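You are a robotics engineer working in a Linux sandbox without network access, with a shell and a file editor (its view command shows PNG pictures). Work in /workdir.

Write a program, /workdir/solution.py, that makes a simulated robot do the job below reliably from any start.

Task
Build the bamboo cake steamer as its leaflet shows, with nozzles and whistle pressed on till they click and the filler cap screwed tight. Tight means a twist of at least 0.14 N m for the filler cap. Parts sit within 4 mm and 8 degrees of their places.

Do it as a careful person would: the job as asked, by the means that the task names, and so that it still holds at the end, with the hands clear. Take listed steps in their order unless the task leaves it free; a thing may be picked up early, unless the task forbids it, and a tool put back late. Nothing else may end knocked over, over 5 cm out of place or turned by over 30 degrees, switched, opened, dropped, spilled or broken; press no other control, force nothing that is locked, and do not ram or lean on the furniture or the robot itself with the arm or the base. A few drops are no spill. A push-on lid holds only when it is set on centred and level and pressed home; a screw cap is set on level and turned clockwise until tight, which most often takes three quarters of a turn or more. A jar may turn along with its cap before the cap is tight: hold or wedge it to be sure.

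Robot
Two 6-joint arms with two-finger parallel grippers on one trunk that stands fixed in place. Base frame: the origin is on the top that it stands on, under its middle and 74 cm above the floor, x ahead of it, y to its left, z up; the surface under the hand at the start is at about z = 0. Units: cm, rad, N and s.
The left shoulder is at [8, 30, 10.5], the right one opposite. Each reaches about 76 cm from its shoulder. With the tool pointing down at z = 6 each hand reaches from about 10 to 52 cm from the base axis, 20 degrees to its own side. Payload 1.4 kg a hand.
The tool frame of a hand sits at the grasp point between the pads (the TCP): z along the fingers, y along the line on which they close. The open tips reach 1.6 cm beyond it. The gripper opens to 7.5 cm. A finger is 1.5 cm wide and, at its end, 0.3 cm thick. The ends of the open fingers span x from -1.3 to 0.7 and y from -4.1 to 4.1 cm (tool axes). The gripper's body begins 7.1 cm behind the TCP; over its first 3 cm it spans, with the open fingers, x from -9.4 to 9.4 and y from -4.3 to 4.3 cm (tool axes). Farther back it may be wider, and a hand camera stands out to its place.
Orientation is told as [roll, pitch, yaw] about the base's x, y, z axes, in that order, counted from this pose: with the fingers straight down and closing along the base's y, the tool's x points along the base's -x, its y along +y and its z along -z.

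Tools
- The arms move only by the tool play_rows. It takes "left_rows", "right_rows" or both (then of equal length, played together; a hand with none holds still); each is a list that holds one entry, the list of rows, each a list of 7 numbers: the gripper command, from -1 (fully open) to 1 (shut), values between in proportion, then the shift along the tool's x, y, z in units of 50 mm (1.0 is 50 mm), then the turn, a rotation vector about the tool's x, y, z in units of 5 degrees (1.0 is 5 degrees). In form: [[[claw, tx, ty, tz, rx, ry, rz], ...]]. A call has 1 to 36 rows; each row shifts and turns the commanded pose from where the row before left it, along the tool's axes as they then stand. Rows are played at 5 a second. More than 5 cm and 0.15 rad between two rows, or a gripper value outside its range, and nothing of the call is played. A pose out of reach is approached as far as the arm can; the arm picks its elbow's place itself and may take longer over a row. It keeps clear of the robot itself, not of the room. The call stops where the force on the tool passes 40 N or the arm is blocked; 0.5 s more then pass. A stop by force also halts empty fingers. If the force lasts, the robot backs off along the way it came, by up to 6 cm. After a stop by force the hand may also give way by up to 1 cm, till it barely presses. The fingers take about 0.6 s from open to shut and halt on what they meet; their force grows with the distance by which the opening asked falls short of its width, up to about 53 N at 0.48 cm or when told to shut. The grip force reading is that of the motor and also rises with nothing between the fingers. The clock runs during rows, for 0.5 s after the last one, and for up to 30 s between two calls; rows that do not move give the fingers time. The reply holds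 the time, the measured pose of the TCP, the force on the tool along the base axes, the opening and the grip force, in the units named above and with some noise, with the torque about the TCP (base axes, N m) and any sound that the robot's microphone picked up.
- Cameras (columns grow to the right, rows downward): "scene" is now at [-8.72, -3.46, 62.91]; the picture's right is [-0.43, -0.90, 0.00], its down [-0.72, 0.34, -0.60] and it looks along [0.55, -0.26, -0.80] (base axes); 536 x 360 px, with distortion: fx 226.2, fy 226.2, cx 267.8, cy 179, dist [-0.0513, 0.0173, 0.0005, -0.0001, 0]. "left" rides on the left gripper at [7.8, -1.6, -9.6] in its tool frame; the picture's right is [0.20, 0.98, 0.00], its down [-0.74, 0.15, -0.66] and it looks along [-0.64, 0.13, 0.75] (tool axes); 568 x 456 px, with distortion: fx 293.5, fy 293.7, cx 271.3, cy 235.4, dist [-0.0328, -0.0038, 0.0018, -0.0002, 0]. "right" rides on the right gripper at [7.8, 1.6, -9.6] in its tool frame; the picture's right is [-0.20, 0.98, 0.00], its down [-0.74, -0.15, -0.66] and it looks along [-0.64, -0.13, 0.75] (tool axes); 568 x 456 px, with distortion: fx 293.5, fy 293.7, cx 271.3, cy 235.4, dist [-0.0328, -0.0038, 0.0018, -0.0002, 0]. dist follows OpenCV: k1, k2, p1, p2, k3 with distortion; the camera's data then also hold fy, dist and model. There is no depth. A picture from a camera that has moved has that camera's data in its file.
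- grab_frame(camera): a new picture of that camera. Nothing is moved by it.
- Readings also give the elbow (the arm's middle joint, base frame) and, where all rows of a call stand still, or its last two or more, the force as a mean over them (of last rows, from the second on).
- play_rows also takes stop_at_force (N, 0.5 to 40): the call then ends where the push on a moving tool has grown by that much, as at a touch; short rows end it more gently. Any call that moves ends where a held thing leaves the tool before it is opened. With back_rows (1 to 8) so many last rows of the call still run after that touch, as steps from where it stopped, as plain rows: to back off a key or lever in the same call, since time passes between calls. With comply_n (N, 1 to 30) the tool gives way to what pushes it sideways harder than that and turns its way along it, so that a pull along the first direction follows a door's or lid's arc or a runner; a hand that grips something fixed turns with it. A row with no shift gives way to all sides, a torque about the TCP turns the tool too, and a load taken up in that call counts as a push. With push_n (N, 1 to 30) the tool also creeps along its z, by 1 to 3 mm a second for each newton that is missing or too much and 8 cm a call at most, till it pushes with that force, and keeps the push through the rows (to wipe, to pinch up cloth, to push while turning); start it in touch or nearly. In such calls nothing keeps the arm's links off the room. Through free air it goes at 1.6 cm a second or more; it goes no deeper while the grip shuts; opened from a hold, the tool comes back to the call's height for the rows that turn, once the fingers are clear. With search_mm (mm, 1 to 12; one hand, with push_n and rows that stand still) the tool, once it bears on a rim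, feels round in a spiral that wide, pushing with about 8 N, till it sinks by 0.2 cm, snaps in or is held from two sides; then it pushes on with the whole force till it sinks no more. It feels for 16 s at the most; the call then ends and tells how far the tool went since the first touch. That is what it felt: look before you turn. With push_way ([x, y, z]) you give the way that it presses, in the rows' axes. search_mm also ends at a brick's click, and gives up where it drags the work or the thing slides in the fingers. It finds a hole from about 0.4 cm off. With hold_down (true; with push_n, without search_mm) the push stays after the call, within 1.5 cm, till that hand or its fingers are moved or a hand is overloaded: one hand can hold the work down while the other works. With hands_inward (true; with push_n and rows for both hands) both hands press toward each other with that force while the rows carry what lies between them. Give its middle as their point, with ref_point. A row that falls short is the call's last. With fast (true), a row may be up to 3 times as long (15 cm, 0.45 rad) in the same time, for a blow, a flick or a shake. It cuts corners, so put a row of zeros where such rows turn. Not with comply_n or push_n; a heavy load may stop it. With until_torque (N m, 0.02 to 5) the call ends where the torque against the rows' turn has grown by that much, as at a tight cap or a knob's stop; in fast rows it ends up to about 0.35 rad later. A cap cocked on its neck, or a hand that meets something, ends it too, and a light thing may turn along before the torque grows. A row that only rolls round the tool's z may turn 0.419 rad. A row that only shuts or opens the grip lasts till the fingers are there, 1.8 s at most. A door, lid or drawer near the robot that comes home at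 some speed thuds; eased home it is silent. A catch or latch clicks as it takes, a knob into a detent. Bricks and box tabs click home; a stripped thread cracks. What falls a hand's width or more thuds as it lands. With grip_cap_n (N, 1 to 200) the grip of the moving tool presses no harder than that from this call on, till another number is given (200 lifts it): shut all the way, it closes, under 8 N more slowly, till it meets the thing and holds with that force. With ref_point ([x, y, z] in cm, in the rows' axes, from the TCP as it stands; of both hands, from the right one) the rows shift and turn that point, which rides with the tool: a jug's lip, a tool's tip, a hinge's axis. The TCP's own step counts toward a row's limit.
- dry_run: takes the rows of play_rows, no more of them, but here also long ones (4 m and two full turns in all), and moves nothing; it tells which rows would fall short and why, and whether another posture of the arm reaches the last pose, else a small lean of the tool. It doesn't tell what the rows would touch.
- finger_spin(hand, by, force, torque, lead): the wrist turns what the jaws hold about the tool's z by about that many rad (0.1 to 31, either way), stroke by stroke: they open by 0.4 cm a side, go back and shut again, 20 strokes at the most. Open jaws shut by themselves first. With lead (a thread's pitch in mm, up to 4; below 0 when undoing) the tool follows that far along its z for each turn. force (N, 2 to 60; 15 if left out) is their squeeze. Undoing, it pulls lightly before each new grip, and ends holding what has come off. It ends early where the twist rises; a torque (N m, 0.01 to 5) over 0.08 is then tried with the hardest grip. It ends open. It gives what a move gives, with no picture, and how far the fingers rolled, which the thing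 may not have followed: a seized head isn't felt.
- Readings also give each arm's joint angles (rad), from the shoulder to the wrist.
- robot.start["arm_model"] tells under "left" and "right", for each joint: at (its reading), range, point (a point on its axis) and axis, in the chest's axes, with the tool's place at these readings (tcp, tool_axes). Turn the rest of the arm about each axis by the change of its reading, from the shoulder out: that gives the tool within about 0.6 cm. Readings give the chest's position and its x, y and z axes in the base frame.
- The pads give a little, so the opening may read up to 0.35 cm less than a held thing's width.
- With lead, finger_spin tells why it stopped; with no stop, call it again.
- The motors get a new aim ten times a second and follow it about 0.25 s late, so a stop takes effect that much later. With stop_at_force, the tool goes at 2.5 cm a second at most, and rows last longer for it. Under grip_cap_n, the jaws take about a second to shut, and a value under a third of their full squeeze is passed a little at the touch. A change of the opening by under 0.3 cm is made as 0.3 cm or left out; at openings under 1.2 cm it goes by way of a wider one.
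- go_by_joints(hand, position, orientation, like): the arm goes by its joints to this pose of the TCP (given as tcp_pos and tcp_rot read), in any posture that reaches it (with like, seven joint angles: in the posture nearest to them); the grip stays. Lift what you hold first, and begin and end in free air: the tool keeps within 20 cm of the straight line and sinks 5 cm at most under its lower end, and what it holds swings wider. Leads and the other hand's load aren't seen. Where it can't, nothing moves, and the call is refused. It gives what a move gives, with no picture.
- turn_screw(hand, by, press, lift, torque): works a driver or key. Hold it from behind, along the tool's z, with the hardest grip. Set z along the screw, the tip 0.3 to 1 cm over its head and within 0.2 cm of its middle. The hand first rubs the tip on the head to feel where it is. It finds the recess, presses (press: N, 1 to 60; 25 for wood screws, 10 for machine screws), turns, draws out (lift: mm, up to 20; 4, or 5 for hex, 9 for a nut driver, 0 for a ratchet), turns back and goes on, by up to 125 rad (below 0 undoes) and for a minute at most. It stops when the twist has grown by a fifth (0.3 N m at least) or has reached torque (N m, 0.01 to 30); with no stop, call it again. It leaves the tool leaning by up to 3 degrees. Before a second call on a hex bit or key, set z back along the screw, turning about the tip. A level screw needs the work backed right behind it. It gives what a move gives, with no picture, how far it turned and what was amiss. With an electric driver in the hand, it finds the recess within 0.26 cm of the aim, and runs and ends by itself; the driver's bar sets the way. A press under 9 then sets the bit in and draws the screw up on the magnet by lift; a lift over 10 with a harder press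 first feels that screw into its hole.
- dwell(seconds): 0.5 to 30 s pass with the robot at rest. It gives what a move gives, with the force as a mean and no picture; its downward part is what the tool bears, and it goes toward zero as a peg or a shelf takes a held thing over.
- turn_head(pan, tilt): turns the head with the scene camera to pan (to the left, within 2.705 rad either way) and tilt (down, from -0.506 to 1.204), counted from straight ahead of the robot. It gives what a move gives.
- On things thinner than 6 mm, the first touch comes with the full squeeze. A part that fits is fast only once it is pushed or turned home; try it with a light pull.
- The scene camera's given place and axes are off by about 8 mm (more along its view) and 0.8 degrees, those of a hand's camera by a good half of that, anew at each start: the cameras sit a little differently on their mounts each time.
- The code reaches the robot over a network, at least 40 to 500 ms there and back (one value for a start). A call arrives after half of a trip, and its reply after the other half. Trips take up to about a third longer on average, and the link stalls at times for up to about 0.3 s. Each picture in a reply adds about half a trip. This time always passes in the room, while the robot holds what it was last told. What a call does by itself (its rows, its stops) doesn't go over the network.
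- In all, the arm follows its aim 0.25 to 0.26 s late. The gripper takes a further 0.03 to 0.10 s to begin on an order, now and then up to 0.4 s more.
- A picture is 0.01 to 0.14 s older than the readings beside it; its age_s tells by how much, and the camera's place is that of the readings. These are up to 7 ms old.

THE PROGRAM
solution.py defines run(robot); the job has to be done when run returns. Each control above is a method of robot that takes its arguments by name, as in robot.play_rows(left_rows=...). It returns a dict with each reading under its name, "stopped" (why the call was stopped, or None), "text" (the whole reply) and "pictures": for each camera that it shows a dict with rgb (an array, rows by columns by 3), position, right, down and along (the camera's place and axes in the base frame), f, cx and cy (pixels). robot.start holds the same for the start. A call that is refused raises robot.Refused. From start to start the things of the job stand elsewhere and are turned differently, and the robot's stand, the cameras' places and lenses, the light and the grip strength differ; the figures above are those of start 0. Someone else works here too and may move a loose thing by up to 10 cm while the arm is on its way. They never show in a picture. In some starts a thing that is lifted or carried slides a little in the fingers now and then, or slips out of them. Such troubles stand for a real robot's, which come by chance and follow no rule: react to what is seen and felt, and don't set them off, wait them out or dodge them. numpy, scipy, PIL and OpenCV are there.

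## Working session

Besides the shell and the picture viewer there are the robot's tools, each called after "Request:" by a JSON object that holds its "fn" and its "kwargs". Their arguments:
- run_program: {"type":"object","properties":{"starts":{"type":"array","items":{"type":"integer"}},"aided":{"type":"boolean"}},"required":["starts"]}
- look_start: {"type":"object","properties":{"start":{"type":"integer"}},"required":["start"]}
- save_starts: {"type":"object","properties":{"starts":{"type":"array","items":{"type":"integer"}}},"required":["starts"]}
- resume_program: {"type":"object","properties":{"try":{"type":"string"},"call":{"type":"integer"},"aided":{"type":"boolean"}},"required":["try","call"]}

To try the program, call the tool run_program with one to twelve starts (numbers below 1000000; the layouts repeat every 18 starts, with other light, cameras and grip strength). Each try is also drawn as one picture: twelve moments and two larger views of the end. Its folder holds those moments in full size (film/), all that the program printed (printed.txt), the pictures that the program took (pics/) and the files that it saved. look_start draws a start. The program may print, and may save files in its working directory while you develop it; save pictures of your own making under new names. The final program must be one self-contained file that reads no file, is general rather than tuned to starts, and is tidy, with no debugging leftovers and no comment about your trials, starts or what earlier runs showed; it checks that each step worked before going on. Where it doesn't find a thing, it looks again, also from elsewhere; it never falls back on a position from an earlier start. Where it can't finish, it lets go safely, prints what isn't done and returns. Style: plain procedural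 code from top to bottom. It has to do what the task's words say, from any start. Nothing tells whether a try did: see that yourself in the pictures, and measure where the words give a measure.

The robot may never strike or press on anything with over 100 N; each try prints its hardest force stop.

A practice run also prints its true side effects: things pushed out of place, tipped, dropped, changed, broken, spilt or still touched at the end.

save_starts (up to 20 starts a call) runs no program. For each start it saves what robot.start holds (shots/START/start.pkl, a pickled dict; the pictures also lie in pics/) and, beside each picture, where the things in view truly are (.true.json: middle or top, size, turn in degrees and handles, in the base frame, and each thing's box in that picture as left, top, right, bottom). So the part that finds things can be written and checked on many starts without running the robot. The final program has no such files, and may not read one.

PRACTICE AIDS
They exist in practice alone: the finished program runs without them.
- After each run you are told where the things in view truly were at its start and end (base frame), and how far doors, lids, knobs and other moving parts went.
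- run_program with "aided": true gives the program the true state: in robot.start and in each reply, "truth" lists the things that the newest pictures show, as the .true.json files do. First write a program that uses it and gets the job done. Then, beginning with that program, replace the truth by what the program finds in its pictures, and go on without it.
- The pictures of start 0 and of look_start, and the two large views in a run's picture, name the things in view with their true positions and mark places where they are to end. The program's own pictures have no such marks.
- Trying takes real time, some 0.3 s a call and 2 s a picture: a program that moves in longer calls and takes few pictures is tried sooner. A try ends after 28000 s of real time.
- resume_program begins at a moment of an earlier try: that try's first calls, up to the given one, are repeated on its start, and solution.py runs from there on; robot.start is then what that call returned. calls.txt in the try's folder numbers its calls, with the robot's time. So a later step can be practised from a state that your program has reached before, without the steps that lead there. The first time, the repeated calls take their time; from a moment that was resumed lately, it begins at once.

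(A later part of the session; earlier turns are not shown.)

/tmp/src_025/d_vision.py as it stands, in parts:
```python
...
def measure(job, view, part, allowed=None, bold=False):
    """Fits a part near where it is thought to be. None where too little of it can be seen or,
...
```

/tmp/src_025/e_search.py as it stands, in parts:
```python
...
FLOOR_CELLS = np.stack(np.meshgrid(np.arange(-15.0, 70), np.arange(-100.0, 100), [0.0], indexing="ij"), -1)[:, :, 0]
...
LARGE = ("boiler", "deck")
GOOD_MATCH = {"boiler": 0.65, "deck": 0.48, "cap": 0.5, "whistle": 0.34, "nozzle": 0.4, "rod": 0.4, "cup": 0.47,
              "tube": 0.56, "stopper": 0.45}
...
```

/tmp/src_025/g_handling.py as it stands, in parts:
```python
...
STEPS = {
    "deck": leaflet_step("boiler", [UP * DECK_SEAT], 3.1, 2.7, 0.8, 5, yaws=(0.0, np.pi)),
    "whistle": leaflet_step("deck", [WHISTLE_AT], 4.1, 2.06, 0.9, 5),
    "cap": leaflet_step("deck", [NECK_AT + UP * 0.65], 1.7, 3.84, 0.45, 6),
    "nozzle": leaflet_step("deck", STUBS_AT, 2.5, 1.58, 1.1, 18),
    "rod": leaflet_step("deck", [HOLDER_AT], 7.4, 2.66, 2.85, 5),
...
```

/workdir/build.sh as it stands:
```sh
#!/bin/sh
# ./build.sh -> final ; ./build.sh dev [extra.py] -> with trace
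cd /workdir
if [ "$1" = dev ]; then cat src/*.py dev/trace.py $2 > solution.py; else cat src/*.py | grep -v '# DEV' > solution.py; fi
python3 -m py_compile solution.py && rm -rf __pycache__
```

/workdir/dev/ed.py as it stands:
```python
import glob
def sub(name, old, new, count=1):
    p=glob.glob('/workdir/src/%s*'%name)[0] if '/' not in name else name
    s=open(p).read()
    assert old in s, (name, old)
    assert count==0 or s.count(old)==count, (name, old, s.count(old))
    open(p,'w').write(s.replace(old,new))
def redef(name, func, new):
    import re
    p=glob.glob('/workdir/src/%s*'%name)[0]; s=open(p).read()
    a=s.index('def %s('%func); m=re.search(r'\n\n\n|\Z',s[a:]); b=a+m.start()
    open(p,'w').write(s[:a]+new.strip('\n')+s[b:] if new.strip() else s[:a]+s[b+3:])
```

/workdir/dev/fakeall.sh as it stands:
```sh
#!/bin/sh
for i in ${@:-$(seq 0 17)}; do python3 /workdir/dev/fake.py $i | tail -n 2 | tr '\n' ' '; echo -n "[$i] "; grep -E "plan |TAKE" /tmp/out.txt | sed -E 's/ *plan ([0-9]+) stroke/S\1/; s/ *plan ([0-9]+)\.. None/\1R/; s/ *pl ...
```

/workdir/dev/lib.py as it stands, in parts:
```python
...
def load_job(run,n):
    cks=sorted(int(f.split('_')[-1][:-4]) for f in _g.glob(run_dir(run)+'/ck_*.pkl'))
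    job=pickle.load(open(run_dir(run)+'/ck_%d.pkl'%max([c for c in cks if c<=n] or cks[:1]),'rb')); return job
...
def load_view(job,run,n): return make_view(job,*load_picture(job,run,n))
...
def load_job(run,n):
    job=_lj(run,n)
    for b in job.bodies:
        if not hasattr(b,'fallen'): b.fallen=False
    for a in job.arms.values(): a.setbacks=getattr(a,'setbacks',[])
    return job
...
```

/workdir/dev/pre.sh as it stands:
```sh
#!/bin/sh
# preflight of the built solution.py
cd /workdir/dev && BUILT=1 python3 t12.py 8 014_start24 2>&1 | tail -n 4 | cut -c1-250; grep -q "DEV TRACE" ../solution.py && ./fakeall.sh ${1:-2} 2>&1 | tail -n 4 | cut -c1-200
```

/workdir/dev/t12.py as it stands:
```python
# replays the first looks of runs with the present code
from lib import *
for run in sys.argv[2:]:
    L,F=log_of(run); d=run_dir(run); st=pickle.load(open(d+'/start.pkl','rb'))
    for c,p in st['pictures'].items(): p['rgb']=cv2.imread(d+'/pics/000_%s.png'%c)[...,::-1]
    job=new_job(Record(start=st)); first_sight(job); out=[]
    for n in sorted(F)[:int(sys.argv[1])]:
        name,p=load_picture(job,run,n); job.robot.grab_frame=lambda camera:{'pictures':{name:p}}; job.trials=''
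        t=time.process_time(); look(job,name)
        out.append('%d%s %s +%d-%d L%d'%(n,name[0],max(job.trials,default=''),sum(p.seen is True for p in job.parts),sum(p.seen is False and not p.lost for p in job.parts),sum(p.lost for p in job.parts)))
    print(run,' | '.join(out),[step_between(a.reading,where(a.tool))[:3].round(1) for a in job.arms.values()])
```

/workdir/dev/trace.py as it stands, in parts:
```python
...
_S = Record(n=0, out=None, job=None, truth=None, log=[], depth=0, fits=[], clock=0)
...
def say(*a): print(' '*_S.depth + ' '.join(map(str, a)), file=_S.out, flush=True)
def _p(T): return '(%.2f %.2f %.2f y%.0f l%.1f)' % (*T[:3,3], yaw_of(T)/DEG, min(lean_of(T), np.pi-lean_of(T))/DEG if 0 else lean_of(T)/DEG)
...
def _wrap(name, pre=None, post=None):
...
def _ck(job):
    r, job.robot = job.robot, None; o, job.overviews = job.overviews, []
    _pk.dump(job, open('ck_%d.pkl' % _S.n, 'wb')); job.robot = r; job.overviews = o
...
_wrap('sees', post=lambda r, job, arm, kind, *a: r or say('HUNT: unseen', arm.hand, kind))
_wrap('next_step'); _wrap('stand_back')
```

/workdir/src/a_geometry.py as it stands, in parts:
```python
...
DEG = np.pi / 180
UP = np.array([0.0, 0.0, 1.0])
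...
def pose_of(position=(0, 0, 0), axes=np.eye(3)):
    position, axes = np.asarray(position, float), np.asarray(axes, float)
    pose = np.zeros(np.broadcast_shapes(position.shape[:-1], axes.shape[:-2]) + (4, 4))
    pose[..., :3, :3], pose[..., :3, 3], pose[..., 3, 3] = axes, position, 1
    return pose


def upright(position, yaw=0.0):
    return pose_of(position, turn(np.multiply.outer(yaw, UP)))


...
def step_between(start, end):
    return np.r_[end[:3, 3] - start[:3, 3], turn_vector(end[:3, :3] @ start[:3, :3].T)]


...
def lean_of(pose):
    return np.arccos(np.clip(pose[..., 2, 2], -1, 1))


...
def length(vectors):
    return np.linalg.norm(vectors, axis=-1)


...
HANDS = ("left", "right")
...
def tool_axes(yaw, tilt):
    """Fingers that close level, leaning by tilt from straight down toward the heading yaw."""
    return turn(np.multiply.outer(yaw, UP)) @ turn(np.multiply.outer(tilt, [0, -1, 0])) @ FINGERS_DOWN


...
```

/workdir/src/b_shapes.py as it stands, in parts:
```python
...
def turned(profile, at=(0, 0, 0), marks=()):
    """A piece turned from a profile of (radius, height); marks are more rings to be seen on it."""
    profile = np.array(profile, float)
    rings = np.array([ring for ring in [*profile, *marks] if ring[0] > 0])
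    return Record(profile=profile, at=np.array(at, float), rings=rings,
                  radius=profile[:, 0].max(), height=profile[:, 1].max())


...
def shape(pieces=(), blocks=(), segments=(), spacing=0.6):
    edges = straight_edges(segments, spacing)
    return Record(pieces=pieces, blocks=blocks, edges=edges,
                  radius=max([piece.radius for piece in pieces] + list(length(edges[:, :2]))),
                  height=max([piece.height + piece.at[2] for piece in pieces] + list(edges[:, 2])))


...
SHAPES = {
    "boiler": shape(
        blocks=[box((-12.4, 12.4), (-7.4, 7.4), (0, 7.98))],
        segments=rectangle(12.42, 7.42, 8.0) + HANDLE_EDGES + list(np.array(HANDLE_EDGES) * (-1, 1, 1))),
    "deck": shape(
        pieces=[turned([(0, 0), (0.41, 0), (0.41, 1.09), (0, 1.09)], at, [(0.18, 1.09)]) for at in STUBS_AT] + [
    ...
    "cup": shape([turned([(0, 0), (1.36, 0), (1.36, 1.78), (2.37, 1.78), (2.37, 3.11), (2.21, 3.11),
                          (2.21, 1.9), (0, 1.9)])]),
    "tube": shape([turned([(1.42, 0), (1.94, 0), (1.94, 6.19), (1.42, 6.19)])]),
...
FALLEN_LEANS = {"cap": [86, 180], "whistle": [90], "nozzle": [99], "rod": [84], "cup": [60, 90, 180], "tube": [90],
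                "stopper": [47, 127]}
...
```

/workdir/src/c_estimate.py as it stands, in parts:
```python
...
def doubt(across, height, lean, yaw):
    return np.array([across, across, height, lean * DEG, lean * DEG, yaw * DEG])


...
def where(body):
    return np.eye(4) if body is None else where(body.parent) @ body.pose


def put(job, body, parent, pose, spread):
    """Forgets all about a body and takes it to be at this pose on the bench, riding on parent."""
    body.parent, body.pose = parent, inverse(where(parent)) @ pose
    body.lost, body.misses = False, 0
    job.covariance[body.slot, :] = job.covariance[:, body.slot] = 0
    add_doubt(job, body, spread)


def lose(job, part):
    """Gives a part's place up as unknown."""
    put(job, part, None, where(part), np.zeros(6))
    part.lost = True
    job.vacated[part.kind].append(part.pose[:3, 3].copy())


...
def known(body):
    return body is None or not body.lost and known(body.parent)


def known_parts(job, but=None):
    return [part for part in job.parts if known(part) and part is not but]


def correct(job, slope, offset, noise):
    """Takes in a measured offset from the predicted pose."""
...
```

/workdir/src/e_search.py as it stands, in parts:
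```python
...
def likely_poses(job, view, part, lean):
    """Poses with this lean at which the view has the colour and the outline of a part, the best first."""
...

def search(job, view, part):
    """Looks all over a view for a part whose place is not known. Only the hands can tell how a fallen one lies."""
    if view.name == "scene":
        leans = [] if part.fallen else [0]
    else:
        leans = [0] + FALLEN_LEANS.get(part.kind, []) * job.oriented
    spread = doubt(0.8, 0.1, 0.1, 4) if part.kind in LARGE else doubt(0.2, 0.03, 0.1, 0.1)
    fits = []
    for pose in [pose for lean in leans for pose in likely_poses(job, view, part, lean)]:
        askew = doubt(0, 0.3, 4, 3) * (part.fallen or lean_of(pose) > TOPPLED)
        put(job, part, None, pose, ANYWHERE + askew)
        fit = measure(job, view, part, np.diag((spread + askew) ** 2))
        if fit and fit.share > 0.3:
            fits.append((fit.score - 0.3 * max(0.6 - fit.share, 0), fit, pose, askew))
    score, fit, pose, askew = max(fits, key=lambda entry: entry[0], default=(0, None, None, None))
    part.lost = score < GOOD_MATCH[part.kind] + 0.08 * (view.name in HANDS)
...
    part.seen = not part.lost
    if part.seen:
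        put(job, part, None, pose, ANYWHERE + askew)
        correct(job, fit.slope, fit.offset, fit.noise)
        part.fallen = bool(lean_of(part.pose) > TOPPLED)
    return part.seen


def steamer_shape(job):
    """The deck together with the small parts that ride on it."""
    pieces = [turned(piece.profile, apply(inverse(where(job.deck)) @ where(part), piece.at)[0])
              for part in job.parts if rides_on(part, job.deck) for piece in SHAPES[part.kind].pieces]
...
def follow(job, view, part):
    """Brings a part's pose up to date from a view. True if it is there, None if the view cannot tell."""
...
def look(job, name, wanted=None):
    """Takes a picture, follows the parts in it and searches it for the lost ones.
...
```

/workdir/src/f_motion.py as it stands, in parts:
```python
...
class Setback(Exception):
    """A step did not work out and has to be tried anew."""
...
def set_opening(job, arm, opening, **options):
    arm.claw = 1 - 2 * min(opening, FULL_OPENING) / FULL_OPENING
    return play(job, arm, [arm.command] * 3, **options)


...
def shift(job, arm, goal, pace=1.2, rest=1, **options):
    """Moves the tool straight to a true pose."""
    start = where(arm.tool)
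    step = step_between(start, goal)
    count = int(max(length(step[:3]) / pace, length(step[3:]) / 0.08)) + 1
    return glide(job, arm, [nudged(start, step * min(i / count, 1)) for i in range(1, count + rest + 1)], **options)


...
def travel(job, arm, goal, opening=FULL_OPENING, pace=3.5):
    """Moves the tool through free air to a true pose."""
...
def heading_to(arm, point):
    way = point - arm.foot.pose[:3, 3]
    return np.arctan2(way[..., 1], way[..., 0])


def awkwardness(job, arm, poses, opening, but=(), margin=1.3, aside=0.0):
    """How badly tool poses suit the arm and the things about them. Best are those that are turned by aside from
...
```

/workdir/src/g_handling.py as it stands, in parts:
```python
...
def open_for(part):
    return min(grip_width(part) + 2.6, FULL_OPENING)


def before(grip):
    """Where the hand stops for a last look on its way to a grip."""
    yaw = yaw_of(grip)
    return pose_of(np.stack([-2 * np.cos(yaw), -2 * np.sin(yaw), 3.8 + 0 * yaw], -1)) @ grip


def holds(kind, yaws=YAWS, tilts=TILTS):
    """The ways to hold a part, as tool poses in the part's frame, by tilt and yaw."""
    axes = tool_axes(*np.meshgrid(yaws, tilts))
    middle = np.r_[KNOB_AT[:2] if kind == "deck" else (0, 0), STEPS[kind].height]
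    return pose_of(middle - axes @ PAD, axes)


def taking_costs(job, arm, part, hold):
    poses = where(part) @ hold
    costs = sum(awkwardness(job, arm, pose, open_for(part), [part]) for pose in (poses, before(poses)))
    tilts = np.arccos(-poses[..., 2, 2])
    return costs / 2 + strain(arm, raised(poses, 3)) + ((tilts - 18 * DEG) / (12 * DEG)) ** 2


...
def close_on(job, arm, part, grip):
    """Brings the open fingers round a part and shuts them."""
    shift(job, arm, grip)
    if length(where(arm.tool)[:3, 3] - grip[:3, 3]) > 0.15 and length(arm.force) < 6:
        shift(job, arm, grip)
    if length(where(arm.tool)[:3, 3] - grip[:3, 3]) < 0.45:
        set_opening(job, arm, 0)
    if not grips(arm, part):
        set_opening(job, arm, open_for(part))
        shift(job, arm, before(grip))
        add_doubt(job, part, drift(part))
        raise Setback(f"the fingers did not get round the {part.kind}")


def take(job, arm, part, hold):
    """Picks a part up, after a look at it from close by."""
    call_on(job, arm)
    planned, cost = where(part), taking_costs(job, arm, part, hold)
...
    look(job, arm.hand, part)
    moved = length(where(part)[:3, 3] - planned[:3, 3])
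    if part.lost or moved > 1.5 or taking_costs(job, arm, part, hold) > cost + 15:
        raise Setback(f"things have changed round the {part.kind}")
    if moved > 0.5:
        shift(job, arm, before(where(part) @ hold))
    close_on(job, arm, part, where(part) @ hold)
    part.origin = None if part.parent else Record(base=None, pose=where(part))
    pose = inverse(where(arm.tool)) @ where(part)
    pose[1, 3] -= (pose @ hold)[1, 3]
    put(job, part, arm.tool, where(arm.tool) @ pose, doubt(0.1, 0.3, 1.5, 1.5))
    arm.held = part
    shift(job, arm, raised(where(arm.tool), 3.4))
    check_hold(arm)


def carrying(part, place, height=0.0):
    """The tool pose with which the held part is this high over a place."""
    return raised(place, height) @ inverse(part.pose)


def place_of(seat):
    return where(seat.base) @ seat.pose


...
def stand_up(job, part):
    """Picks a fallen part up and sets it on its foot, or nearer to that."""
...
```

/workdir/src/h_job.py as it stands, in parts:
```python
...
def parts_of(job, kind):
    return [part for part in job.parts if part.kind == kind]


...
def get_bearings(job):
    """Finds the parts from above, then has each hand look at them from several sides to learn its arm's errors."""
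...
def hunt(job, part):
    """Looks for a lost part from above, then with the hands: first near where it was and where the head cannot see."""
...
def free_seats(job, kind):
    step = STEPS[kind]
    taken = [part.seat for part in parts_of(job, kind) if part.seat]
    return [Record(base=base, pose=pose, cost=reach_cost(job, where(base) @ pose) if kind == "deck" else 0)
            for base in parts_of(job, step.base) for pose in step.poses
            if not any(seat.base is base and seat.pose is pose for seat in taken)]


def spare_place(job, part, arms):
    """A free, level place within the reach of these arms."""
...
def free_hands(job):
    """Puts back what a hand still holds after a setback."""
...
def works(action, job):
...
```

View /workdir/v/a.png

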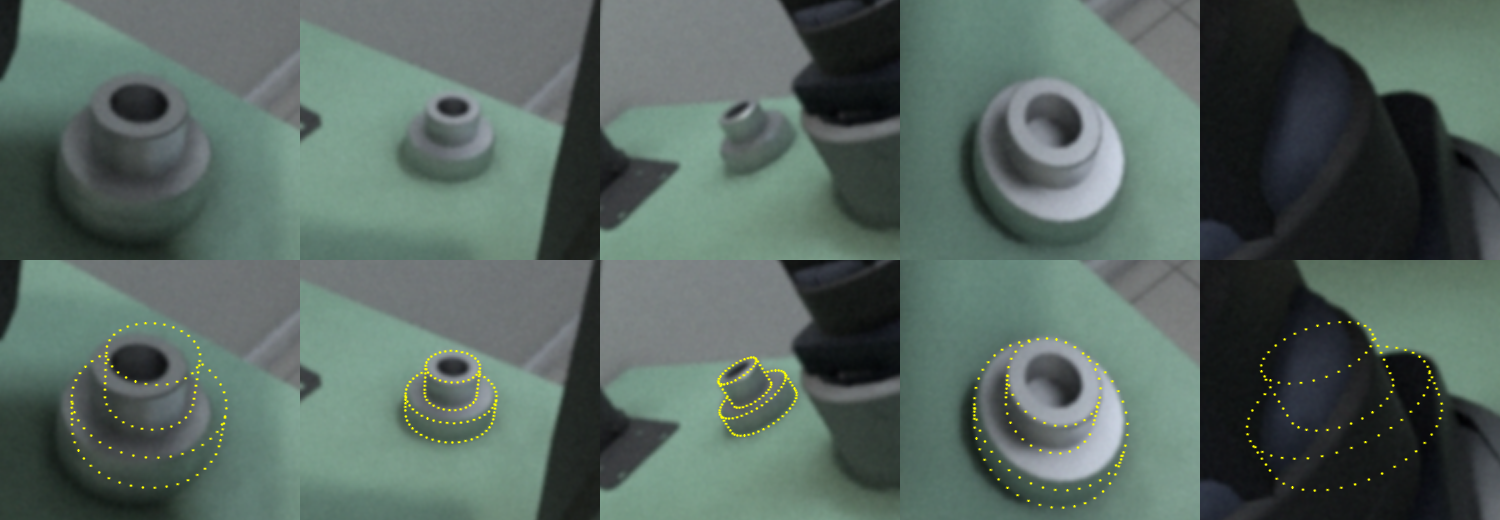

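```bash
cd /workdir/dev && cat > t19.py <<'EOF'
exec(open('/workdir/dev/lib.py').read())
cases=[]
for run,i,ck,n in [('020_start41',20,281,n) for n in (250,257,267,281,288)]+[('025_start73',8,237,n) for n in (240,285)]:
    job=load_job(run,ck); part=job.parts[i]; lose(job,part); part.fallen=True
    view=load_view(job,run,n); GOOD_MATCH['cup']=0.3
    for p in known_parts(job):
        if length(where(p)[:3,3]-where(view.camera)[:3,3])<42: follow(job,view,p)
    search(job,view,part); cases.append((job,view,part))
    if run[:3]=='025': cases.append((job,view,job.parts[16]))
for z1,z2,rh,rf in [(1.78,1.78,0,1.36),(1.78,1.78,.78,1.36),(1.78,1.78,.84,1.36),(1.78,1.78,.9,1.36),(1.55,1.78,.84,1.36),(1.4,1.78,.84,1.36),(1.55,1.65,.84,1.36),(1.55,1.9,.84,1.36),(1.55,1.78,.84,1.32),(1.55,1.78,.84,1.4)]:
    SHAPES['cup']=shape([turned([(0,0),(rf,0),(rf,z1),(2.37,z2),(2.37,3.11),(2.21,3.11),(2.21,1.9),(0,1.9)],marks=[(rh,0)])])
    s=[]
    for job,view,part in cases:
        m=measure(job,view,part,np.diag(doubt(.2,.2,2,2)**2)); s.append(m.score if m else 0)
    print(z1,z2,rh,rf,np.array(s),'%.3f'%np.mean(s))
EOF
python3 t19.py
```

```text
1.78 1.78 0 1.36 [0.57 0.57 0.57 0.72 0.55 0.77 0.79 0.69 0.77] 0.664
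1.78 1.78 0.78 1.36 [0.62 0.63 0.61 0.74 0.59 0.77 0.79 0.69 0.77] 0.688
1.78 1.78 0.84 1.36 [0.6  0.63 0.61 0.75 0.62 0.77 0.79 0.69 0.77] 0.691
1.78 1.78 0.9 1.36 [0.65 0.63 0.6  0.76 0.63 0.77 0.79 0.69 0.77] 0.697
1.55 1.78 0.84 1.36 [0.63 0.63 0.6  0.75 0.6  0.78 0.79 0.69 0.77] 0.693
1.4 1.78 0.84 1.36 [0.64 0.62 0.56 0.75 0.59 0.77 0.79 0.69 0.77] 0.686
1.55 1.65 0.84 1.36 [0.6  0.64 0.57 0.77 0.6  0.78 0.77 0.7  0.72] 0.683
1.55 1.9 0.84 1.36 [0.61 0.62 0.61 0.75 0.6  0.72 0.76 0.63 0.77] 0.674
1.55 1.78 0.84 1.32 [0.62 0.63 0.6  0.76 0.58 0.78 0.79 0.7  0.76] 0.691
1.55 1.78 0.84 1.4 [0.63 0.63 0.6  0.75 0.61 0.77 0.78 0.67 0.77] 0.690
```

```bash
cd /workdir/dev && python3 - <<'EOF'
exec(open('ed.py').read())
sub('b_', '(2.21, 1.9), (0, 1.9)])]),', '(2.21, 1.9), (0, 1.9)], marks=[(0.88, 0)])]),')
sub('g_', '''    planned, cost = where(part), taking_costs(job, arm, part, hold)
    travel(job, arm, before(planned @ hold), open_for(part))
    look(job, arm.hand, part)
    moved = length(where(part)[:3, 3] - planned[:3, 3])
''', '''    planned, cost = where(part) @ hold, taking_costs(job, arm, part, hold)
    travel(job, arm, before(planned), open_for(part))
    look(job, arm.hand, part)
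    if part.kind not in LARGE:
        part.pose = min(part.pose @ upright((0, 0, 0), np.arange(360) * DEG),
                        key=lambda pose: length(step_between(planned, where(part.parent) @ pose @ hold)[3:]))
    moved = length(step_between(planned, where(part) @ hold) * (1, 1, 1, 4, 4, 4))
''')
sub('g_', '''    shift(job, arm, grip)
    if length(where(arm.tool)[:3, 3] - grip[:3, 3]) > 0.15''', '''    shift(job, arm, grip)
    if length(where(arm.tool)[:3, 3] - grip[:3, 3]) > 0.15''')
sub('e_', '''    for pose in [pose for lean in leans for pose in likely_poses(job, view, part, lean)]:
''', '''    poses = [pose for lean in leans for pose in likely_poses(job, view, part, lean)]
    if part.fallen and view.name in HANDS:
        poses += [place_of(seat) for seat in free_seats(job, part.kind)]
    for pose in poses:
''')
sub('/workdir/dev/trace.py', "_wrap('next_step');", """_wrap('stand_up', pre=lambda job, part: (say('==== STANDUP call', _S.n), _ck(job)), post=lambda r, job, part: say('rel', _p(part.pose), 'lost' * part.lost))
_wrap('righting_place', post=lambda r, job, arm: say('rel', _p(r), 'aim cost %.1f' % job.cost, 'tool', _p(carrying(arm.held, r))))
_wrap('next_step');""")
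EOF
cat > x3.py <<'EOF'
def _drop(job, part, tilt):
    arms = list(job.arms.values())
    costs = np.array([taking_costs(job, arm, part, holds(part.kind)) for arm in arms])
    a, t, y = np.unravel_index(costs.argmin(), costs.shape); arm = arms[a]
    take(job, arm, part, holds(part.kind)[t, y])
    spot = FLOOR_CELLS[job.floor.tray_of['stopper']].mean(0) + (-6, 4, 0) if job.chance.random() < 0.3 else spare_place(job, part, arms).pose[:3, 3]
    yaw = heading_to(arm, spot) + job.chance.uniform(-0.5, 0.5)
    poses = pose_of(spot + UP * (8 + STEPS[part.kind].height), tool_axes(yaw + np.zeros(8), (tilt - 5 * np.arange(8)) * DEG))
    travel(job, arm, poses[np.argmin(awkwardness(job, arm, poses, 3, [part], 2) + np.arange(8))])
    set_opening(job, arm, arm.opening + 1.5); set_opening(job, arm, 0)
    raise Setback('dropped on purpose')
def _recover(job):
    free_hands(job)
    for part in job.parts:
        if part.lost and not part.hunted or part.lost and part is job.subject: hunt(job, part)
    for part in known_parts(job):
        if part.fallen: return stand_up(job, part)
def build(job):
    global print
    print = lambda *a: None
    job.chance = np.random.default_rng(int(__import__('os').getcwd().split('start')[-1]))
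    get_bearings(job)
    for kind in ['cup', 'cap', 'stopper', 'nozzle', 'whistle', 'rod', 'tube']:
        c = [p for p in parts_of(job, kind) if known(p) and not p.fallen]
        if not c: continue
        part = job.subject = min(c, key=lambda p: min(taking_costs(job, arm, p, holds(kind)).min() for arm in job.arms.values()))
        say('==== DROP', kind, _S.n)
        works(lambda job: _drop(job, part, 85), job); works(stand_back, job)
        for i in range(4):
            if not (part.lost or part.fallen) or part.lost and i > 1 and part.hunted: break
            if not works(_recover, job): works(stand_back, job)
        say('==== RESULT', kind, 'lost' * part.lost, 'fallen' * part.fallen, _p(where(part)))
    works(stand_back, job)
EOF
cd .. && ./build.sh dev && dev/pre.sh && ./build.sh dev dev/x3.py
```

```text
014_start24 4s  +21-0 L0 | 6l 3.0 +3-0 L0 | 8l 4.0 +4-0 L0 | 10l 0.9 +3-0 L0 | 12l 2.0 +3-0 L0 | 14l 2.0 +3-0 L0 | 17r 0 +0-0 L0 | 19r 0 +0-0 L0 [array([-1. ,  0.3, -0.8]), array([0., 0., 0.])]
The steamer is built. [2] 7:lde 1:rwh 9:lca S244:lno 4:lno 5:rno 4:rno 1:rro 0:rcu 0:rcu 1:lcu 0:lcu 0:ltu 0:ltu 0:ltu 1:ltu 0:lst 1:rst 2:rst 3:lst 
```

```bash
cd /workdir/dev && python3 - <<'EOF'
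exec(open('ed.py').read())
redef('e_', 'search', '''
def search(job, view, part):
    """Looks all over a view for a part whose place is not known. Only the hands can tell how a fallen one lies."""
    if view.name == "scene":
        poses = [] if part.fallen else likely_poses(job, view, part, 0)
    else:
        poses = [place_of(seat) for seat in free_seats(job, part.kind)] if part.fallen else []
        for lean in [0] + FALLEN_LEANS.get(part.kind, []) * job.oriented:
            poses += likely_poses(job, view, part, lean)
    spread = doubt(0.8, 0.1, 0.1, 4) if part.kind in LARGE else doubt(0.2, 0.03, 0.1, 0.1)
    fits, last_pose = [], part.pose
    for pose in poses:
        askew = doubt(0, 0.3, 4, 3) * (part.fallen or lean_of(pose) > TOPPLED)
        put(job, part, None, pose, ANYWHERE + askew)
        fit = measure(job, view, part, np.diag((spread + askew) ** 2))
        if fit and fit.share > 0.3:
            fits.append((fit.score - 0.3 * max(0.6 - fit.share, 0), fit, pose, askew))
    score, fit, pose, askew = max(fits, key=lambda entry: entry[0], default=(0, None, None, None))
    part.score, part.fits = score, [(int(100 * e[0]), int(lean_of(e[1].pose) / DEG)) for e in fits]  # DEV
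    part.seen = bool(score > GOOD_MATCH[part.kind] + 0.08 * (view.name in HANDS))
    if part.seen:
        put(job, part, None, pose, ANYWHERE + askew)
        correct(job, fit.slope, fit.offset, fit.noise)
        part.fallen = bool(lean_of(part.pose) > TOPPLED)
    else:
        part.pose, part.lost = last_pose, True
    return part.seen
''')
EOF
cd .. && ./build.sh dev && dev/pre.sh && ./build.sh dev dev/x3.py
```

```text
014_start24 4s  +21-0 L0 | 6l 3.0 +3-0 L0 | 8l 4.0 +4-0 L0 | 10l 0.9 +3-0 L0 | 12l 2.0 +3-0 L0 | 14l 2.0 +3-0 L0 | 17r 0 +0-0 L0 | 19r 0 +0-0 L0 [array([-1. ,  0.3, -0.8]), array([0., 0., 0.])]
The steamer is built. [2] 7:lde 1:rwh 9:lca S244:lno 4:lno 5:rno 4:rno 1:rro 0:rcu 0:rcu 1:lcu 0:lcu 0:ltu 0:ltu 0:ltu 1:ltu 0:lst 1:rst 2:rst 3:lst 
```

Request:
{"fn": "run_program", "kwargs": {"starts": [3,20,28,29], "aided": true}}

```text
start 3: the program crashed; ended at 3 s after 1 calls; force stops 0; side effects: none; picture: runs/026_start3/film.png
truly, at the start (base frame, cm): steamer boiler middle [31.7, 12.3, 4.0], turned 92.0 degrees; steam deck middle [24.5, 44.4, 2.6], turned -94.0 degrees; sieve cup middle [32.3, -9.2, 2.0], turned -90.0 degrees; bamboo tube middle [40.3, 54.1, 3.5], turned -94.0 degrees; tube stopper middle [40.3, -9.2, 2.0], turned -90.0 degrees; sieve cup middle [32.3, -16.4, 2.0], turned -90.0 degrees; bamboo tube middle [39.7, 46.9, 3.5], turned -94.0 degrees; tube stopper middle [40.3, -16.4, 2.0], turned -90.0 degrees; sieve cup middle [32.3, -23.6, 2.0], turned -90.0 degrees; bamboo tube middle [39.2, 39.7, 3.5], turned -94.0 degrees; tube stopper middle [40.3, -23.6, 2.0], turned -90.0 degrees; sieve cup middle [32.3, -30.8, 2.0], turned -90.0 degrees; bamboo tube middle [45.1, 10.2, 3.1], turned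 -165.0 degrees; tube stopper middle [40.3, -30.8, 2.0], turned -90.0 degrees; push rod middle [48.1, -28.0, 4.5], turned -90.0 degrees; steam nozzle middle [18.9, -6.1, 1.6], turned 72.0 degrees
truly, at the end (base frame, cm): steamer boiler middle [31.7, 12.3, 4.0], turned 92.0 degrees; steam deck middle [24.5, 44.4, 2.6], turned -94.0 degrees; sieve cup middle [32.3, -9.2, 2.0], turned -90.0 degrees; bamboo tube middle [40.3, 54.1, 3.5], turned -94.0 degrees; tube stopper middle [40.3, -9.2, 2.0], turned -90.0 degrees; sieve cup middle [32.3, -16.4, 2.0], turned -90.0 degrees; bamboo tube middle [39.7, 46.9, 3.5], turned -94.0 degrees; tube stopper middle [40.3, -16.4, 2.0], turned -90.0 degrees; sieve cup middle [32.3, -23.6, 2.0], turned -90.0 degrees; bamboo tube middle [39.2, 39.7, 3.5], turned -94.0 degrees; tube stopper middle [40.3, -23.6, 2.0], turned -90.0 degrees; sieve cup middle [32.3, -30.8, 2.0], turned -90.0 degrees; bamboo tube middle [45.1, 10.2, 3.1], turned -165.0 degrees; tube stopper middle [40.3, -30.8, 2.0], turned -90.0 degrees; push rod middle [48.1, -28.0, 4.5], turned -90.0 degrees; steam nozzle middle [18.9, -6.1, 1.6], turned 72.0 degrees
e 1226, in park
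    travel(job, arm, goal)
    ~~~~~~^^^^^^^^^^^^^^^^
  File "solution.py", line 1209, in travel
    if cut_short(play(job, arm, commands + commands[-1:] * 2)):
                 ~~~~^^^^^^^^^^^^^^^^^^^^^^^^^^^^^^^^^^^^^^^^
  File "solution.py", line 1931, in g
    try: r = f(*a, **k)
             ~^^^^^^^^^
  File "solution.py", line 1072, in play
    reply = note(job, job.robot.play_rows(**{arm.hand + "_rows": [rows[first:first + 36]]}, **options))
                      ~~~~~~~~~~~~~~~~~~~^^^^^^^^^^^^^^^^^^^^^^^^^^^^^^^^^^^^^^^^^^^^^^^^^^^^^^^^^^^^^
  File "solution.py", line 1921, in call
    say('#%d t%.0f %s %s n%d %s' % (_S.n, _S.clock, name[:4], h[0], len(rows), {a: b for a, b in k.items() if 'rows' not in a and a != 'push_way'} or ''), r.get(h+'_tcp_pos'),
    ~~~^^^^^^^^^^^^^^^^^^^^^^^^^^^^^^^^^^^^^^^^^^^^^^^^^^^^^^^^^^^^^^^^^^^^^^^^^^^^^^^^^^^^^^^^^^^^^^^^^^^^^^^^^^^^^^^^^^^^^^^^^^^^^^^^^^^^^^^^^^^^^^^^^^^^^^^^^^^^^^^^^^^^^^^^
        'F', r.get(h+'_force'), 'M', r.get(h+'_moment'), 'o', r.get(h+'_opening'), 'g', r.get(h+'_grip_force'), (r['stopped'] or '').replace('the force on the tool changed by as much as was asked', 'TOUCH').split('; the commanded')[0], extra or '')
        ^^^^^^^^^^^^^^^^^^^^^^^^^^^^^^^^^^^^^^^^^^^^^^^^^^^^^^^^^^^^^^^^^^^^^^^^^^^^^^^^^^^^^^^^^^^^^^^^^^^^^^^^^^^^^^^^^^^^^^^^^^^^^^^^^^^^^^^^^^^^^^^^^^^^^^^^^^^^^^^^^^^^^^^^^^^^^^^^^^^^^^^^^^^^^^^^^^^^^^^^^^^^^^^^^^^^^^^^^^^^^^^^^^^^^^^^^^^^^^^^
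  File "solution.py", line 1905, in say
    def say(*a): print(' '*_S.depth + ' '.join(map(str, a)), file=_S.out, flush=True)
                 ~~~~~^^^^^^^^^^^^^^^^^^^^^^^^^^^^^^^^^^^^^^^^^^^^^^^^^^^^^^^^^^^^^^^
TypeError: build.<locals>.<lambda>() got an unexpected keyword argument 'file'

During handling of the above exception, another exception occurred:

Traceback (most recent call last):
  File "solution.py", line 1983, in run
    say(_tb.format_exc()); print('CRASH', _tb.format_exc()[-90:])
    ~~~^^^^^^^^^^^^^^^^^^
  File "solution.py", line 1905, in say
    def say(*a): print(' '*_S.depth + ' '.join(map(str, a)), file=_S.out, flush=True)
                 ~~~~~^^^^^^^^^^^^^^^^^^^^^^^^^^^^^^^^^^^^^^^^^^^^^^^^^^^^^^^^^^^^^^^
TypeError: build.<locals>.<lambda>() got an unexpected keyword argument 'file'

start 20: the program crashed; ended at 3 s after 1 calls; force stops 0; side effects: none; picture: runs/026_start20/film.png
truly, at the start (base frame, cm): steamer boiler middle [31.4, 12.3, 4.0], turned 80.0 degrees; steam deck middle [27.3, 45.1, 2.6], turned -84.0 degrees; sieve cup middle [29.5, -7.9, 2.0], turned 15.0 degrees; bamboo tube middle [41.2, 57.4, 3.5], turned -84.0 degrees; tube stopper middle [40.3, -9.2, 2.0], turned -90.0 degrees; sieve cup middle [32.3, -16.4, 2.0], turned -90.0 degrees; bamboo tube middle [41.9, 50.2, 3.5], turned -84.0 degrees; tube stopper middle [40.3, -16.4, 2.0], turned -90.0 degrees; sieve cup middle [23.3, -15.0, 2.0], turned -17.0 degrees; bamboo tube middle [42.6, 43.0, 3.5], turned -84.0 degrees; tube stopper middle [40.3, -23.6, 2.0], turned -90.0 degrees; sieve cup middle [32.3, -30.8, 2.0], turned -90.0 degrees; bamboo tube middle [46.0, 10.7, 3.1], turned -104.0 degrees; tube stopper middle [40.3, -30.8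, 2.0], turned -90.0 degrees; push rod middle [48.1, -28.0, 4.5], turned -90.0 degrees; steam nozzle middle [14.5, -13.9, 1.6], turned 132.0 degrees
truly, at the end (base frame, cm): steamer boiler middle [31.4, 12.3, 4.0], turned 80.0 degrees; steam deck middle [27.3, 45.1, 2.6], turned -84.0 degrees; sieve cup middle [29.5, -7.9, 2.0], turned 15.0 degrees; bamboo tube middle [41.2, 57.4, 3.5], turned -84.0 degrees; tube stopper middle [40.3, -9.2, 2.0], turned -90.0 degrees; sieve cup middle [32.3, -16.4, 2.0], turned -90.0 degrees; bamboo tube middle [41.9, 50.2, 3.5], turned -84.0 degrees; tube stopper middle [40.3, -16.4, 2.0], turned -90.0 degrees; sieve cup middle [23.3, -15.0, 2.0], turned -17.0 degrees; bamboo tube middle [42.6, 43.0, 3.5], turned -84.0 degrees; tube stopper middle [40.3, -23.6, 2.0], turned -90.0 degrees; sieve cup middle [32.3, -30.8, 2.0], turned -90.0 degrees; bamboo tube middle [46.0, 10.7, 3.1], turned -104.0 degrees; tube stopper middle [40.3, -30.8, 2.0], turned -90.0 degrees; push rod middle [48.1, -28.0, 4.5], turned -90.0 degrees; steam nozzle middle [14.5, -13.9, 1.6], turned 132.0 degrees
e 1226, in park
    travel(job, arm, goal)
    ~~~~~~^^^^^^^^^^^^^^^^
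  File "solution.py", line 1209, in travel
    if cut_short(play(job, arm, commands + commands[-1:] * 2)):
                 ~~~~^^^^^^^^^^^^^^^^^^^^^^^^^^^^^^^^^^^^^^^^
  File "solution.py", line 1931, in g
    try: r = f(*a, **k)
             ~^^^^^^^^^
  File "solution.py", line 1072, in play
    reply = note(job, job.robot.play_rows(**{arm.hand + "_rows": [rows[first:first + 36]]}, **options))
                      ~~~~~~~~~~~~~~~~~~~^^^^^^^^^^^^^^^^^^^^^^^^^^^^^^^^^^^^^^^^^^^^^^^^^^^^^^^^^^^^^
  File "solution.py", line 1921, in call
    say('#%d t%.0f %s %s n%d %s' % (_S.n, _S.clock, name[:4], h[0], len(rows), {a: b for a, b in k.items() if 'rows' not in a and a != 'push_way'} or ''), r.get(h+'_tcp_pos'),
    ~~~^^^^^^^^^^^^^^^^^^^^^^^^^^^^^^^^^^^^^^^^^^^^^^^^^^^^^^^^^^^^^^^^^^^^^^^^^^^^^^^^^^^^^^^^^^^^^^^^^^^^^^^^^^^^^^^^^^^^^^^^^^^^^^^^^^^^^^^^^^^^^^^^^^^^^^^^^^^^^^^^^^^^^^^^
        'F', r.get(h+'_force'), 'M', r.get(h+'_moment'), 'o', r.get(h+'_opening'), 'g', r.get(h+'_grip_force'), (r['stopped'] or '').replace('the force on the tool changed by as much as was asked', 'TOUCH').split('; the commanded')[0], extra or '')
        ^^^^^^^^^^^^^^^^^^^^^^^^^^^^^^^^^^^^^^^^^^^^^^^^^^^^^^^^^^^^^^^^^^^^^^^^^^^^^^^^^^^^^^^^^^^^^^^^^^^^^^^^^^^^^^^^^^^^^^^^^^^^^^^^^^^^^^^^^^^^^^^^^^^^^^^^^^^^^^^^^^^^^^^^^^^^^^^^^^^^^^^^^^^^^^^^^^^^^^^^^^^^^^^^^^^^^^^^^^^^^^^^^^^^^^^^^^^^^^^^
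  File "solution.py", line 1905, in say
    def say(*a): print(' '*_S.depth + ' '.join(map(str, a)), file=_S.out, flush=True)
                 ~~~~~^^^^^^^^^^^^^^^^^^^^^^^^^^^^^^^^^^^^^^^^^^^^^^^^^^^^^^^^^^^^^^^
TypeError: build.<locals>.<lambda>() got an unexpected keyword argument 'file'

During handling of the above exception, another exception occurred:

Traceback (most recent call last):
  File "solution.py", line 1983, in run
    say(_tb.format_exc()); print('CRASH', _tb.format_exc()[-90:])
    ~~~^^^^^^^^^^^^^^^^^^
  File "solution.py", line 1905, in say
    def say(*a): print(' '*_S.depth + ' '.join(map(str, a)), file=_S.out, flush=True)
                 ~~~~~^^^^^^^^^^^^^^^^^^^^^^^^^^^^^^^^^^^^^^^^^^^^^^^^^^^^^^^^^^^^^^^
TypeError: build.<locals>.<lambda>() got an unexpected keyword argument 'file'

start 28: the program crashed; ended at 3 s after 1 calls; force stops 0; side effects: none; picture: runs/026_start28/film.png
truly, at the start (base frame, cm): steamer boiler middle [34.8, 10.6, 4.0], turned 162.0 degrees; steam deck middle [27.9, 45.6, 2.6], turned -96.0 degrees; sieve cup middle [30.9, -8.2, 2.0], turned -70.0 degrees; bamboo tube middle [43.8, 54.9, 3.5], turned -96.0 degrees; tube stopper middle [40.3, -9.2, 2.0], turned -90.0 degrees; sieve cup middle [32.2, -22.2, 2.0], turned -73.0 degrees; bamboo tube middle [43.1, 47.7, 3.5], turned -96.0 degrees; tube stopper middle [40.3, -16.4, 2.0], turned -90.0 degrees; sieve cup middle [10.2, -7.5, 1.6], turned 141.0 degrees; bamboo tube middle [42.4, 40.6, 3.5], turned -96.0 degrees; tube stopper middle [40.3, -23.6, 2.0], turned -90.0 degrees; sieve cup middle [32.3, -30.8, 2.0], turned -90.0 degrees; bamboo tube middle [38.5, 27.1, 3.1], turned -2.0 degrees; tube stopper middle [40.3, -30.8,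 2.0], turned -90.0 degrees; push rod middle [48.1, -28.0, 4.5], turned -90.0 degrees; steam nozzle middle [23.1, -12.2, 2.0], turned -42.0 degrees
truly, at the end (base frame, cm): steamer boiler middle [34.8, 10.6, 4.0], turned 162.0 degrees; steam deck middle [27.9, 45.6, 2.6], turned -96.0 degrees; sieve cup middle [30.9, -8.2, 2.0], turned -70.0 degrees; bamboo tube middle [43.8, 54.9, 3.5], turned -96.0 degrees; tube stopper middle [40.3, -9.2, 2.0], turned -90.0 degrees; sieve cup middle [32.2, -22.2, 2.0], turned -73.0 degrees; bamboo tube middle [43.1, 47.7, 3.5], turned -96.0 degrees; tube stopper middle [40.3, -16.4, 2.0], turned -90.0 degrees; sieve cup middle [10.2, -7.5, 1.6], turned 141.0 degrees; bamboo tube middle [42.4, 40.6, 3.5], turned -96.0 degrees; tube stopper middle [40.3, -23.6, 2.0], turned -90.0 degrees; sieve cup middle [32.3, -30.8, 2.0], turned -90.0 degrees; bamboo tube middle [38.5, 27.1, 3.1], turned -2.0 degrees; tube stopper middle [40.3, -30.8, 2.0], turned -90.0 degrees; push rod middle [48.1, -28.0, 4.5], turned -90.0 degrees; steam nozzle middle [23.1, -12.2, 2.0], turned -42.0 degrees
e 1226, in park
    travel(job, arm, goal)
    ~~~~~~^^^^^^^^^^^^^^^^
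  File "solution.py", line 1209, in travel
    if cut_short(play(job, arm, commands + commands[-1:] * 2)):
                 ~~~~^^^^^^^^^^^^^^^^^^^^^^^^^^^^^^^^^^^^^^^^
  File "solution.py", line 1931, in g
    try: r = f(*a, **k)
             ~^^^^^^^^^
  File "solution.py", line 1072, in play
    reply = note(job, job.robot.play_rows(**{arm.hand + "_rows": [rows[first:first + 36]]}, **options))
                      ~~~~~~~~~~~~~~~~~~~^^^^^^^^^^^^^^^^^^^^^^^^^^^^^^^^^^^^^^^^^^^^^^^^^^^^^^^^^^^^^
  File "solution.py", line 1921, in call
    say('#%d t%.0f %s %s n%d %s' % (_S.n, _S.clock, name[:4], h[0], len(rows), {a: b for a, b in k.items() if 'rows' not in a and a != 'push_way'} or ''), r.get(h+'_tcp_pos'),
    ~~~^^^^^^^^^^^^^^^^^^^^^^^^^^^^^^^^^^^^^^^^^^^^^^^^^^^^^^^^^^^^^^^^^^^^^^^^^^^^^^^^^^^^^^^^^^^^^^^^^^^^^^^^^^^^^^^^^^^^^^^^^^^^^^^^^^^^^^^^^^^^^^^^^^^^^^^^^^^^^^^^^^^^^^^^
        'F', r.get(h+'_force'), 'M', r.get(h+'_moment'), 'o', r.get(h+'_opening'), 'g', r.get(h+'_grip_force'), (r['stopped'] or '').replace('the force on the tool changed by as much as was asked', 'TOUCH').split('; the commanded')[0], extra or '')
        ^^^^^^^^^^^^^^^^^^^^^^^^^^^^^^^^^^^^^^^^^^^^^^^^^^^^^^^^^^^^^^^^^^^^^^^^^^^^^^^^^^^^^^^^^^^^^^^^^^^^^^^^^^^^^^^^^^^^^^^^^^^^^^^^^^^^^^^^^^^^^^^^^^^^^^^^^^^^^^^^^^^^^^^^^^^^^^^^^^^^^^^^^^^^^^^^^^^^^^^^^^^^^^^^^^^^^^^^^^^^^^^^^^^^^^^^^^^^^^^^
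  File "solution.py", line 1905, in say
    def say(*a): print(' '*_S.depth + ' '.join(map(str, a)), file=_S.out, flush=True)
                 ~~~~~^^^^^^^^^^^^^^^^^^^^^^^^^^^^^^^^^^^^^^^^^^^^^^^^^^^^^^^^^^^^^^^
TypeError: build.<locals>.<lambda>() got an unexpected keyword argument 'file'

During handling of the above exception, another exception occurred:

Traceback (most recent call last):
  File "solution.py", line 1983, in run
    say(_tb.format_exc()); print('CRASH', _tb.format_exc()[-90:])
    ~~~^^^^^^^^^^^^^^^^^^
  File "solution.py", line 1905, in say
    def say(*a): print(' '*_S.depth + ' '.join(map(str, a)), file=_S.out, flush=True)
                 ~~~~~^^^^^^^^^^^^^^^^^^^^^^^^^^^^^^^^^^^^^^^^^^^^^^^^^^^^^^^^^^^^^^^
TypeError: build.<locals>.<lambda>() got an unexpected keyword argument 'file'

start 29: the program crashed; ended at 3 s after 1 calls; force stops 0; side effects: none; picture: runs/026_start29/film.png
truly, at the start (base frame, cm): steamer boiler middle [36.5, 12.4, 4.0], turned 169.0 degrees; steam deck middle [27.8, 46.9, 2.6], turned -89.0 degrees; sieve cup middle [32.3, -9.2, 2.0], turned -90.0 degrees; bamboo tube middle [42.7, 57.9, 3.5], turned -89.0 degrees; tube stopper middle [40.3, -9.2, 2.0], turned -90.0 degrees; sieve cup middle [32.3, -16.4, 2.0], turned -90.0 degrees; bamboo tube middle [42.8, 50.7, 3.5], turned -89.0 degrees; tube stopper middle [40.3, -16.4, 2.0], turned -90.0 degrees; sieve cup middle [10.0, -9.2, 1.6], turned -135.0 degrees; bamboo tube middle [42.9, 43.5, 3.5], turned -89.0 degrees; tube stopper middle [40.3, -23.6, 2.0], turned -90.0 degrees; sieve cup middle [32.3, -30.8, 2.0], turned -90.0 degrees; bamboo tube middle [55.5, 37.3, 3.1], turned -23.0 degrees; tube stopper middle [40.3, -30.8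, 2.0], turned -90.0 degrees; push rod middle [48.1, -28.0, 4.5], turned -90.0 degrees; steam nozzle middle [23.8, -7.2, 2.0], turned 165.0 degrees
truly, at the end (base frame, cm): steamer boiler middle [36.5, 12.4, 4.0], turned 169.0 degrees; steam deck middle [27.8, 46.9, 2.6], turned -89.0 degrees; sieve cup middle [32.3, -9.2, 2.0], turned -90.0 degrees; bamboo tube middle [42.7, 57.9, 3.5], turned -89.0 degrees; tube stopper middle [40.3, -9.2, 2.0], turned -90.0 degrees; sieve cup middle [32.3, -16.4, 2.0], turned -90.0 degrees; bamboo tube middle [42.8, 50.7, 3.5], turned -89.0 degrees; tube stopper middle [40.3, -16.4, 2.0], turned -90.0 degrees; sieve cup middle [10.0, -9.2, 1.6], turned -135.0 degrees; bamboo tube middle [42.9, 43.5, 3.5], turned -89.0 degrees; tube stopper middle [40.3, -23.6, 2.0], turned -90.0 degrees; sieve cup middle [32.3, -30.8, 2.0], turned -90.0 degrees; bamboo tube middle [55.5, 37.3, 3.1], turned -23.0 degrees; tube stopper middle [40.3, -30.8, 2.0], turned -90.0 degrees; push rod middle [48.1, -28.0, 4.5], turned -90.0 degrees; steam nozzle middle [23.8, -7.2, 2.0], turned 165.0 degrees
e 1226, in park
    travel(job, arm, goal)
    ~~~~~~^^^^^^^^^^^^^^^^
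  File "solution.py", line 1209, in travel
    if cut_short(play(job, arm, commands + commands[-1:] * 2)):
                 ~~~~^^^^^^^^^^^^^^^^^^^^^^^^^^^^^^^^^^^^^^^^
  File "solution.py", line 1931, in g
    try: r = f(*a, **k)
             ~^^^^^^^^^
  File "solution.py", line 1072, in play
    reply = note(job, job.robot.play_rows(**{arm.hand + "_rows": [rows[first:first + 36]]}, **options))
                      ~~~~~~~~~~~~~~~~~~~^^^^^^^^^^^^^^^^^^^^^^^^^^^^^^^^^^^^^^^^^^^^^^^^^^^^^^^^^^^^^
  File "solution.py", line 1921, in call
    say('#%d t%.0f %s %s n%d %s' % (_S.n, _S.clock, name[:4], h[0], len(rows), {a: b for a, b in k.items() if 'rows' not in a and a != 'push_way'} or ''), r.get(h+'_tcp_pos'),
    ~~~^^^^^^^^^^^^^^^^^^^^^^^^^^^^^^^^^^^^^^^^^^^^^^^^^^^^^^^^^^^^^^^^^^^^^^^^^^^^^^^^^^^^^^^^^^^^^^^^^^^^^^^^^^^^^^^^^^^^^^^^^^^^^^^^^^^^^^^^^^^^^^^^^^^^^^^^^^^^^^^^^^^^^^^^
        'F', r.get(h+'_force'), 'M', r.get(h+'_moment'), 'o', r.get(h+'_opening'), 'g', r.get(h+'_grip_force'), (r['stopped'] or '').replace('the force on the tool changed by as much as was asked', 'TOUCH').split('; the commanded')[0], extra or '')
        ^^^^^^^^^^^^^^^^^^^^^^^^^^^^^^^^^^^^^^^^^^^^^^^^^^^^^^^^^^^^^^^^^^^^^^^^^^^^^^^^^^^^^^^^^^^^^^^^^^^^^^^^^^^^^^^^^^^^^^^^^^^^^^^^^^^^^^^^^^^^^^^^^^^^^^^^^^^^^^^^^^^^^^^^^^^^^^^^^^^^^^^^^^^^^^^^^^^^^^^^^^^^^^^^^^^^^^^^^^^^^^^^^^^^^^^^^^^^^^^^
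  File "solution.py", line 1905, in say
    def say(*a): print(' '*_S.depth + ' '.join(map(str, a)), file=_S.out, flush=True)
                 ~~~~~^^^^^^^^^^^^^^^^^^^^^^^^^^^^^^^^^^^^^^^^^^^^^^^^^^^^^^^^^^^^^^^
TypeError: build.<locals>.<lambda>() got an unexpected keyword argument 'file'

During handling of the above exception, another exception occurred:

Traceback (most recent call last):
  File "solution.py", line 1983, in run
    say(_tb.format_exc()); print('CRASH', _tb.format_exc()[-90:])
    ~~~^^^^^^^^^^^^^^^^^^
  File "solution.py", line 1905, in say
    def say(*a): print(' '*_S.depth + ' '.join(map(str, a)), file=_S.out, flush=True)
                 ~~~~~^^^^^^^^^^^^^^^^^^^^^^^^^^^^^^^^^^^^^^^^^^^^^^^^^^^^^^^^^^^^^^^
TypeError: build.<locals>.<lambda>() got an unexpected keyword argument 'file'
```

```bash
cd /workdir && sed -i '/global print/d; /print = lambda/d' dev/x3.py && ./build.sh dev dev/x3.py && cat dev/fakeall.sh | head -20 && (cd dev && timeout 200 python3 fake.py 3 2>&1 | tail -3; grep -E "====|Error" /tmp/out.txt | head -8)
```

```text
#!/bin/sh
for i in ${@:-$(seq 0 17)}; do python3 /workdir/dev/fake.py $i | tail -n 2 | tr '\n' ' '; echo -n "[$i] "; grep -E "plan |TAKE" /tmp/out.txt | sed -E 's/ *plan ([0-9]+) stroke/S\1/; s/ *plan ([0-9]+)\.. None/\1R/; s/ *plan ([0-9]+)\..*/\1/; s/ *TAKE (.)[a-z]+ ([a-z]{2}).*/:\1\2 /' | tr -d '\n'; echo; done
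CRASH ^^^^^^^^^^^^^^^^^^^^^^^^^^^^^^
ValueError: invalid literal for int() with base 10: '/tmp'

ValueError: invalid literal for int() with base 10: '/tmp'
```

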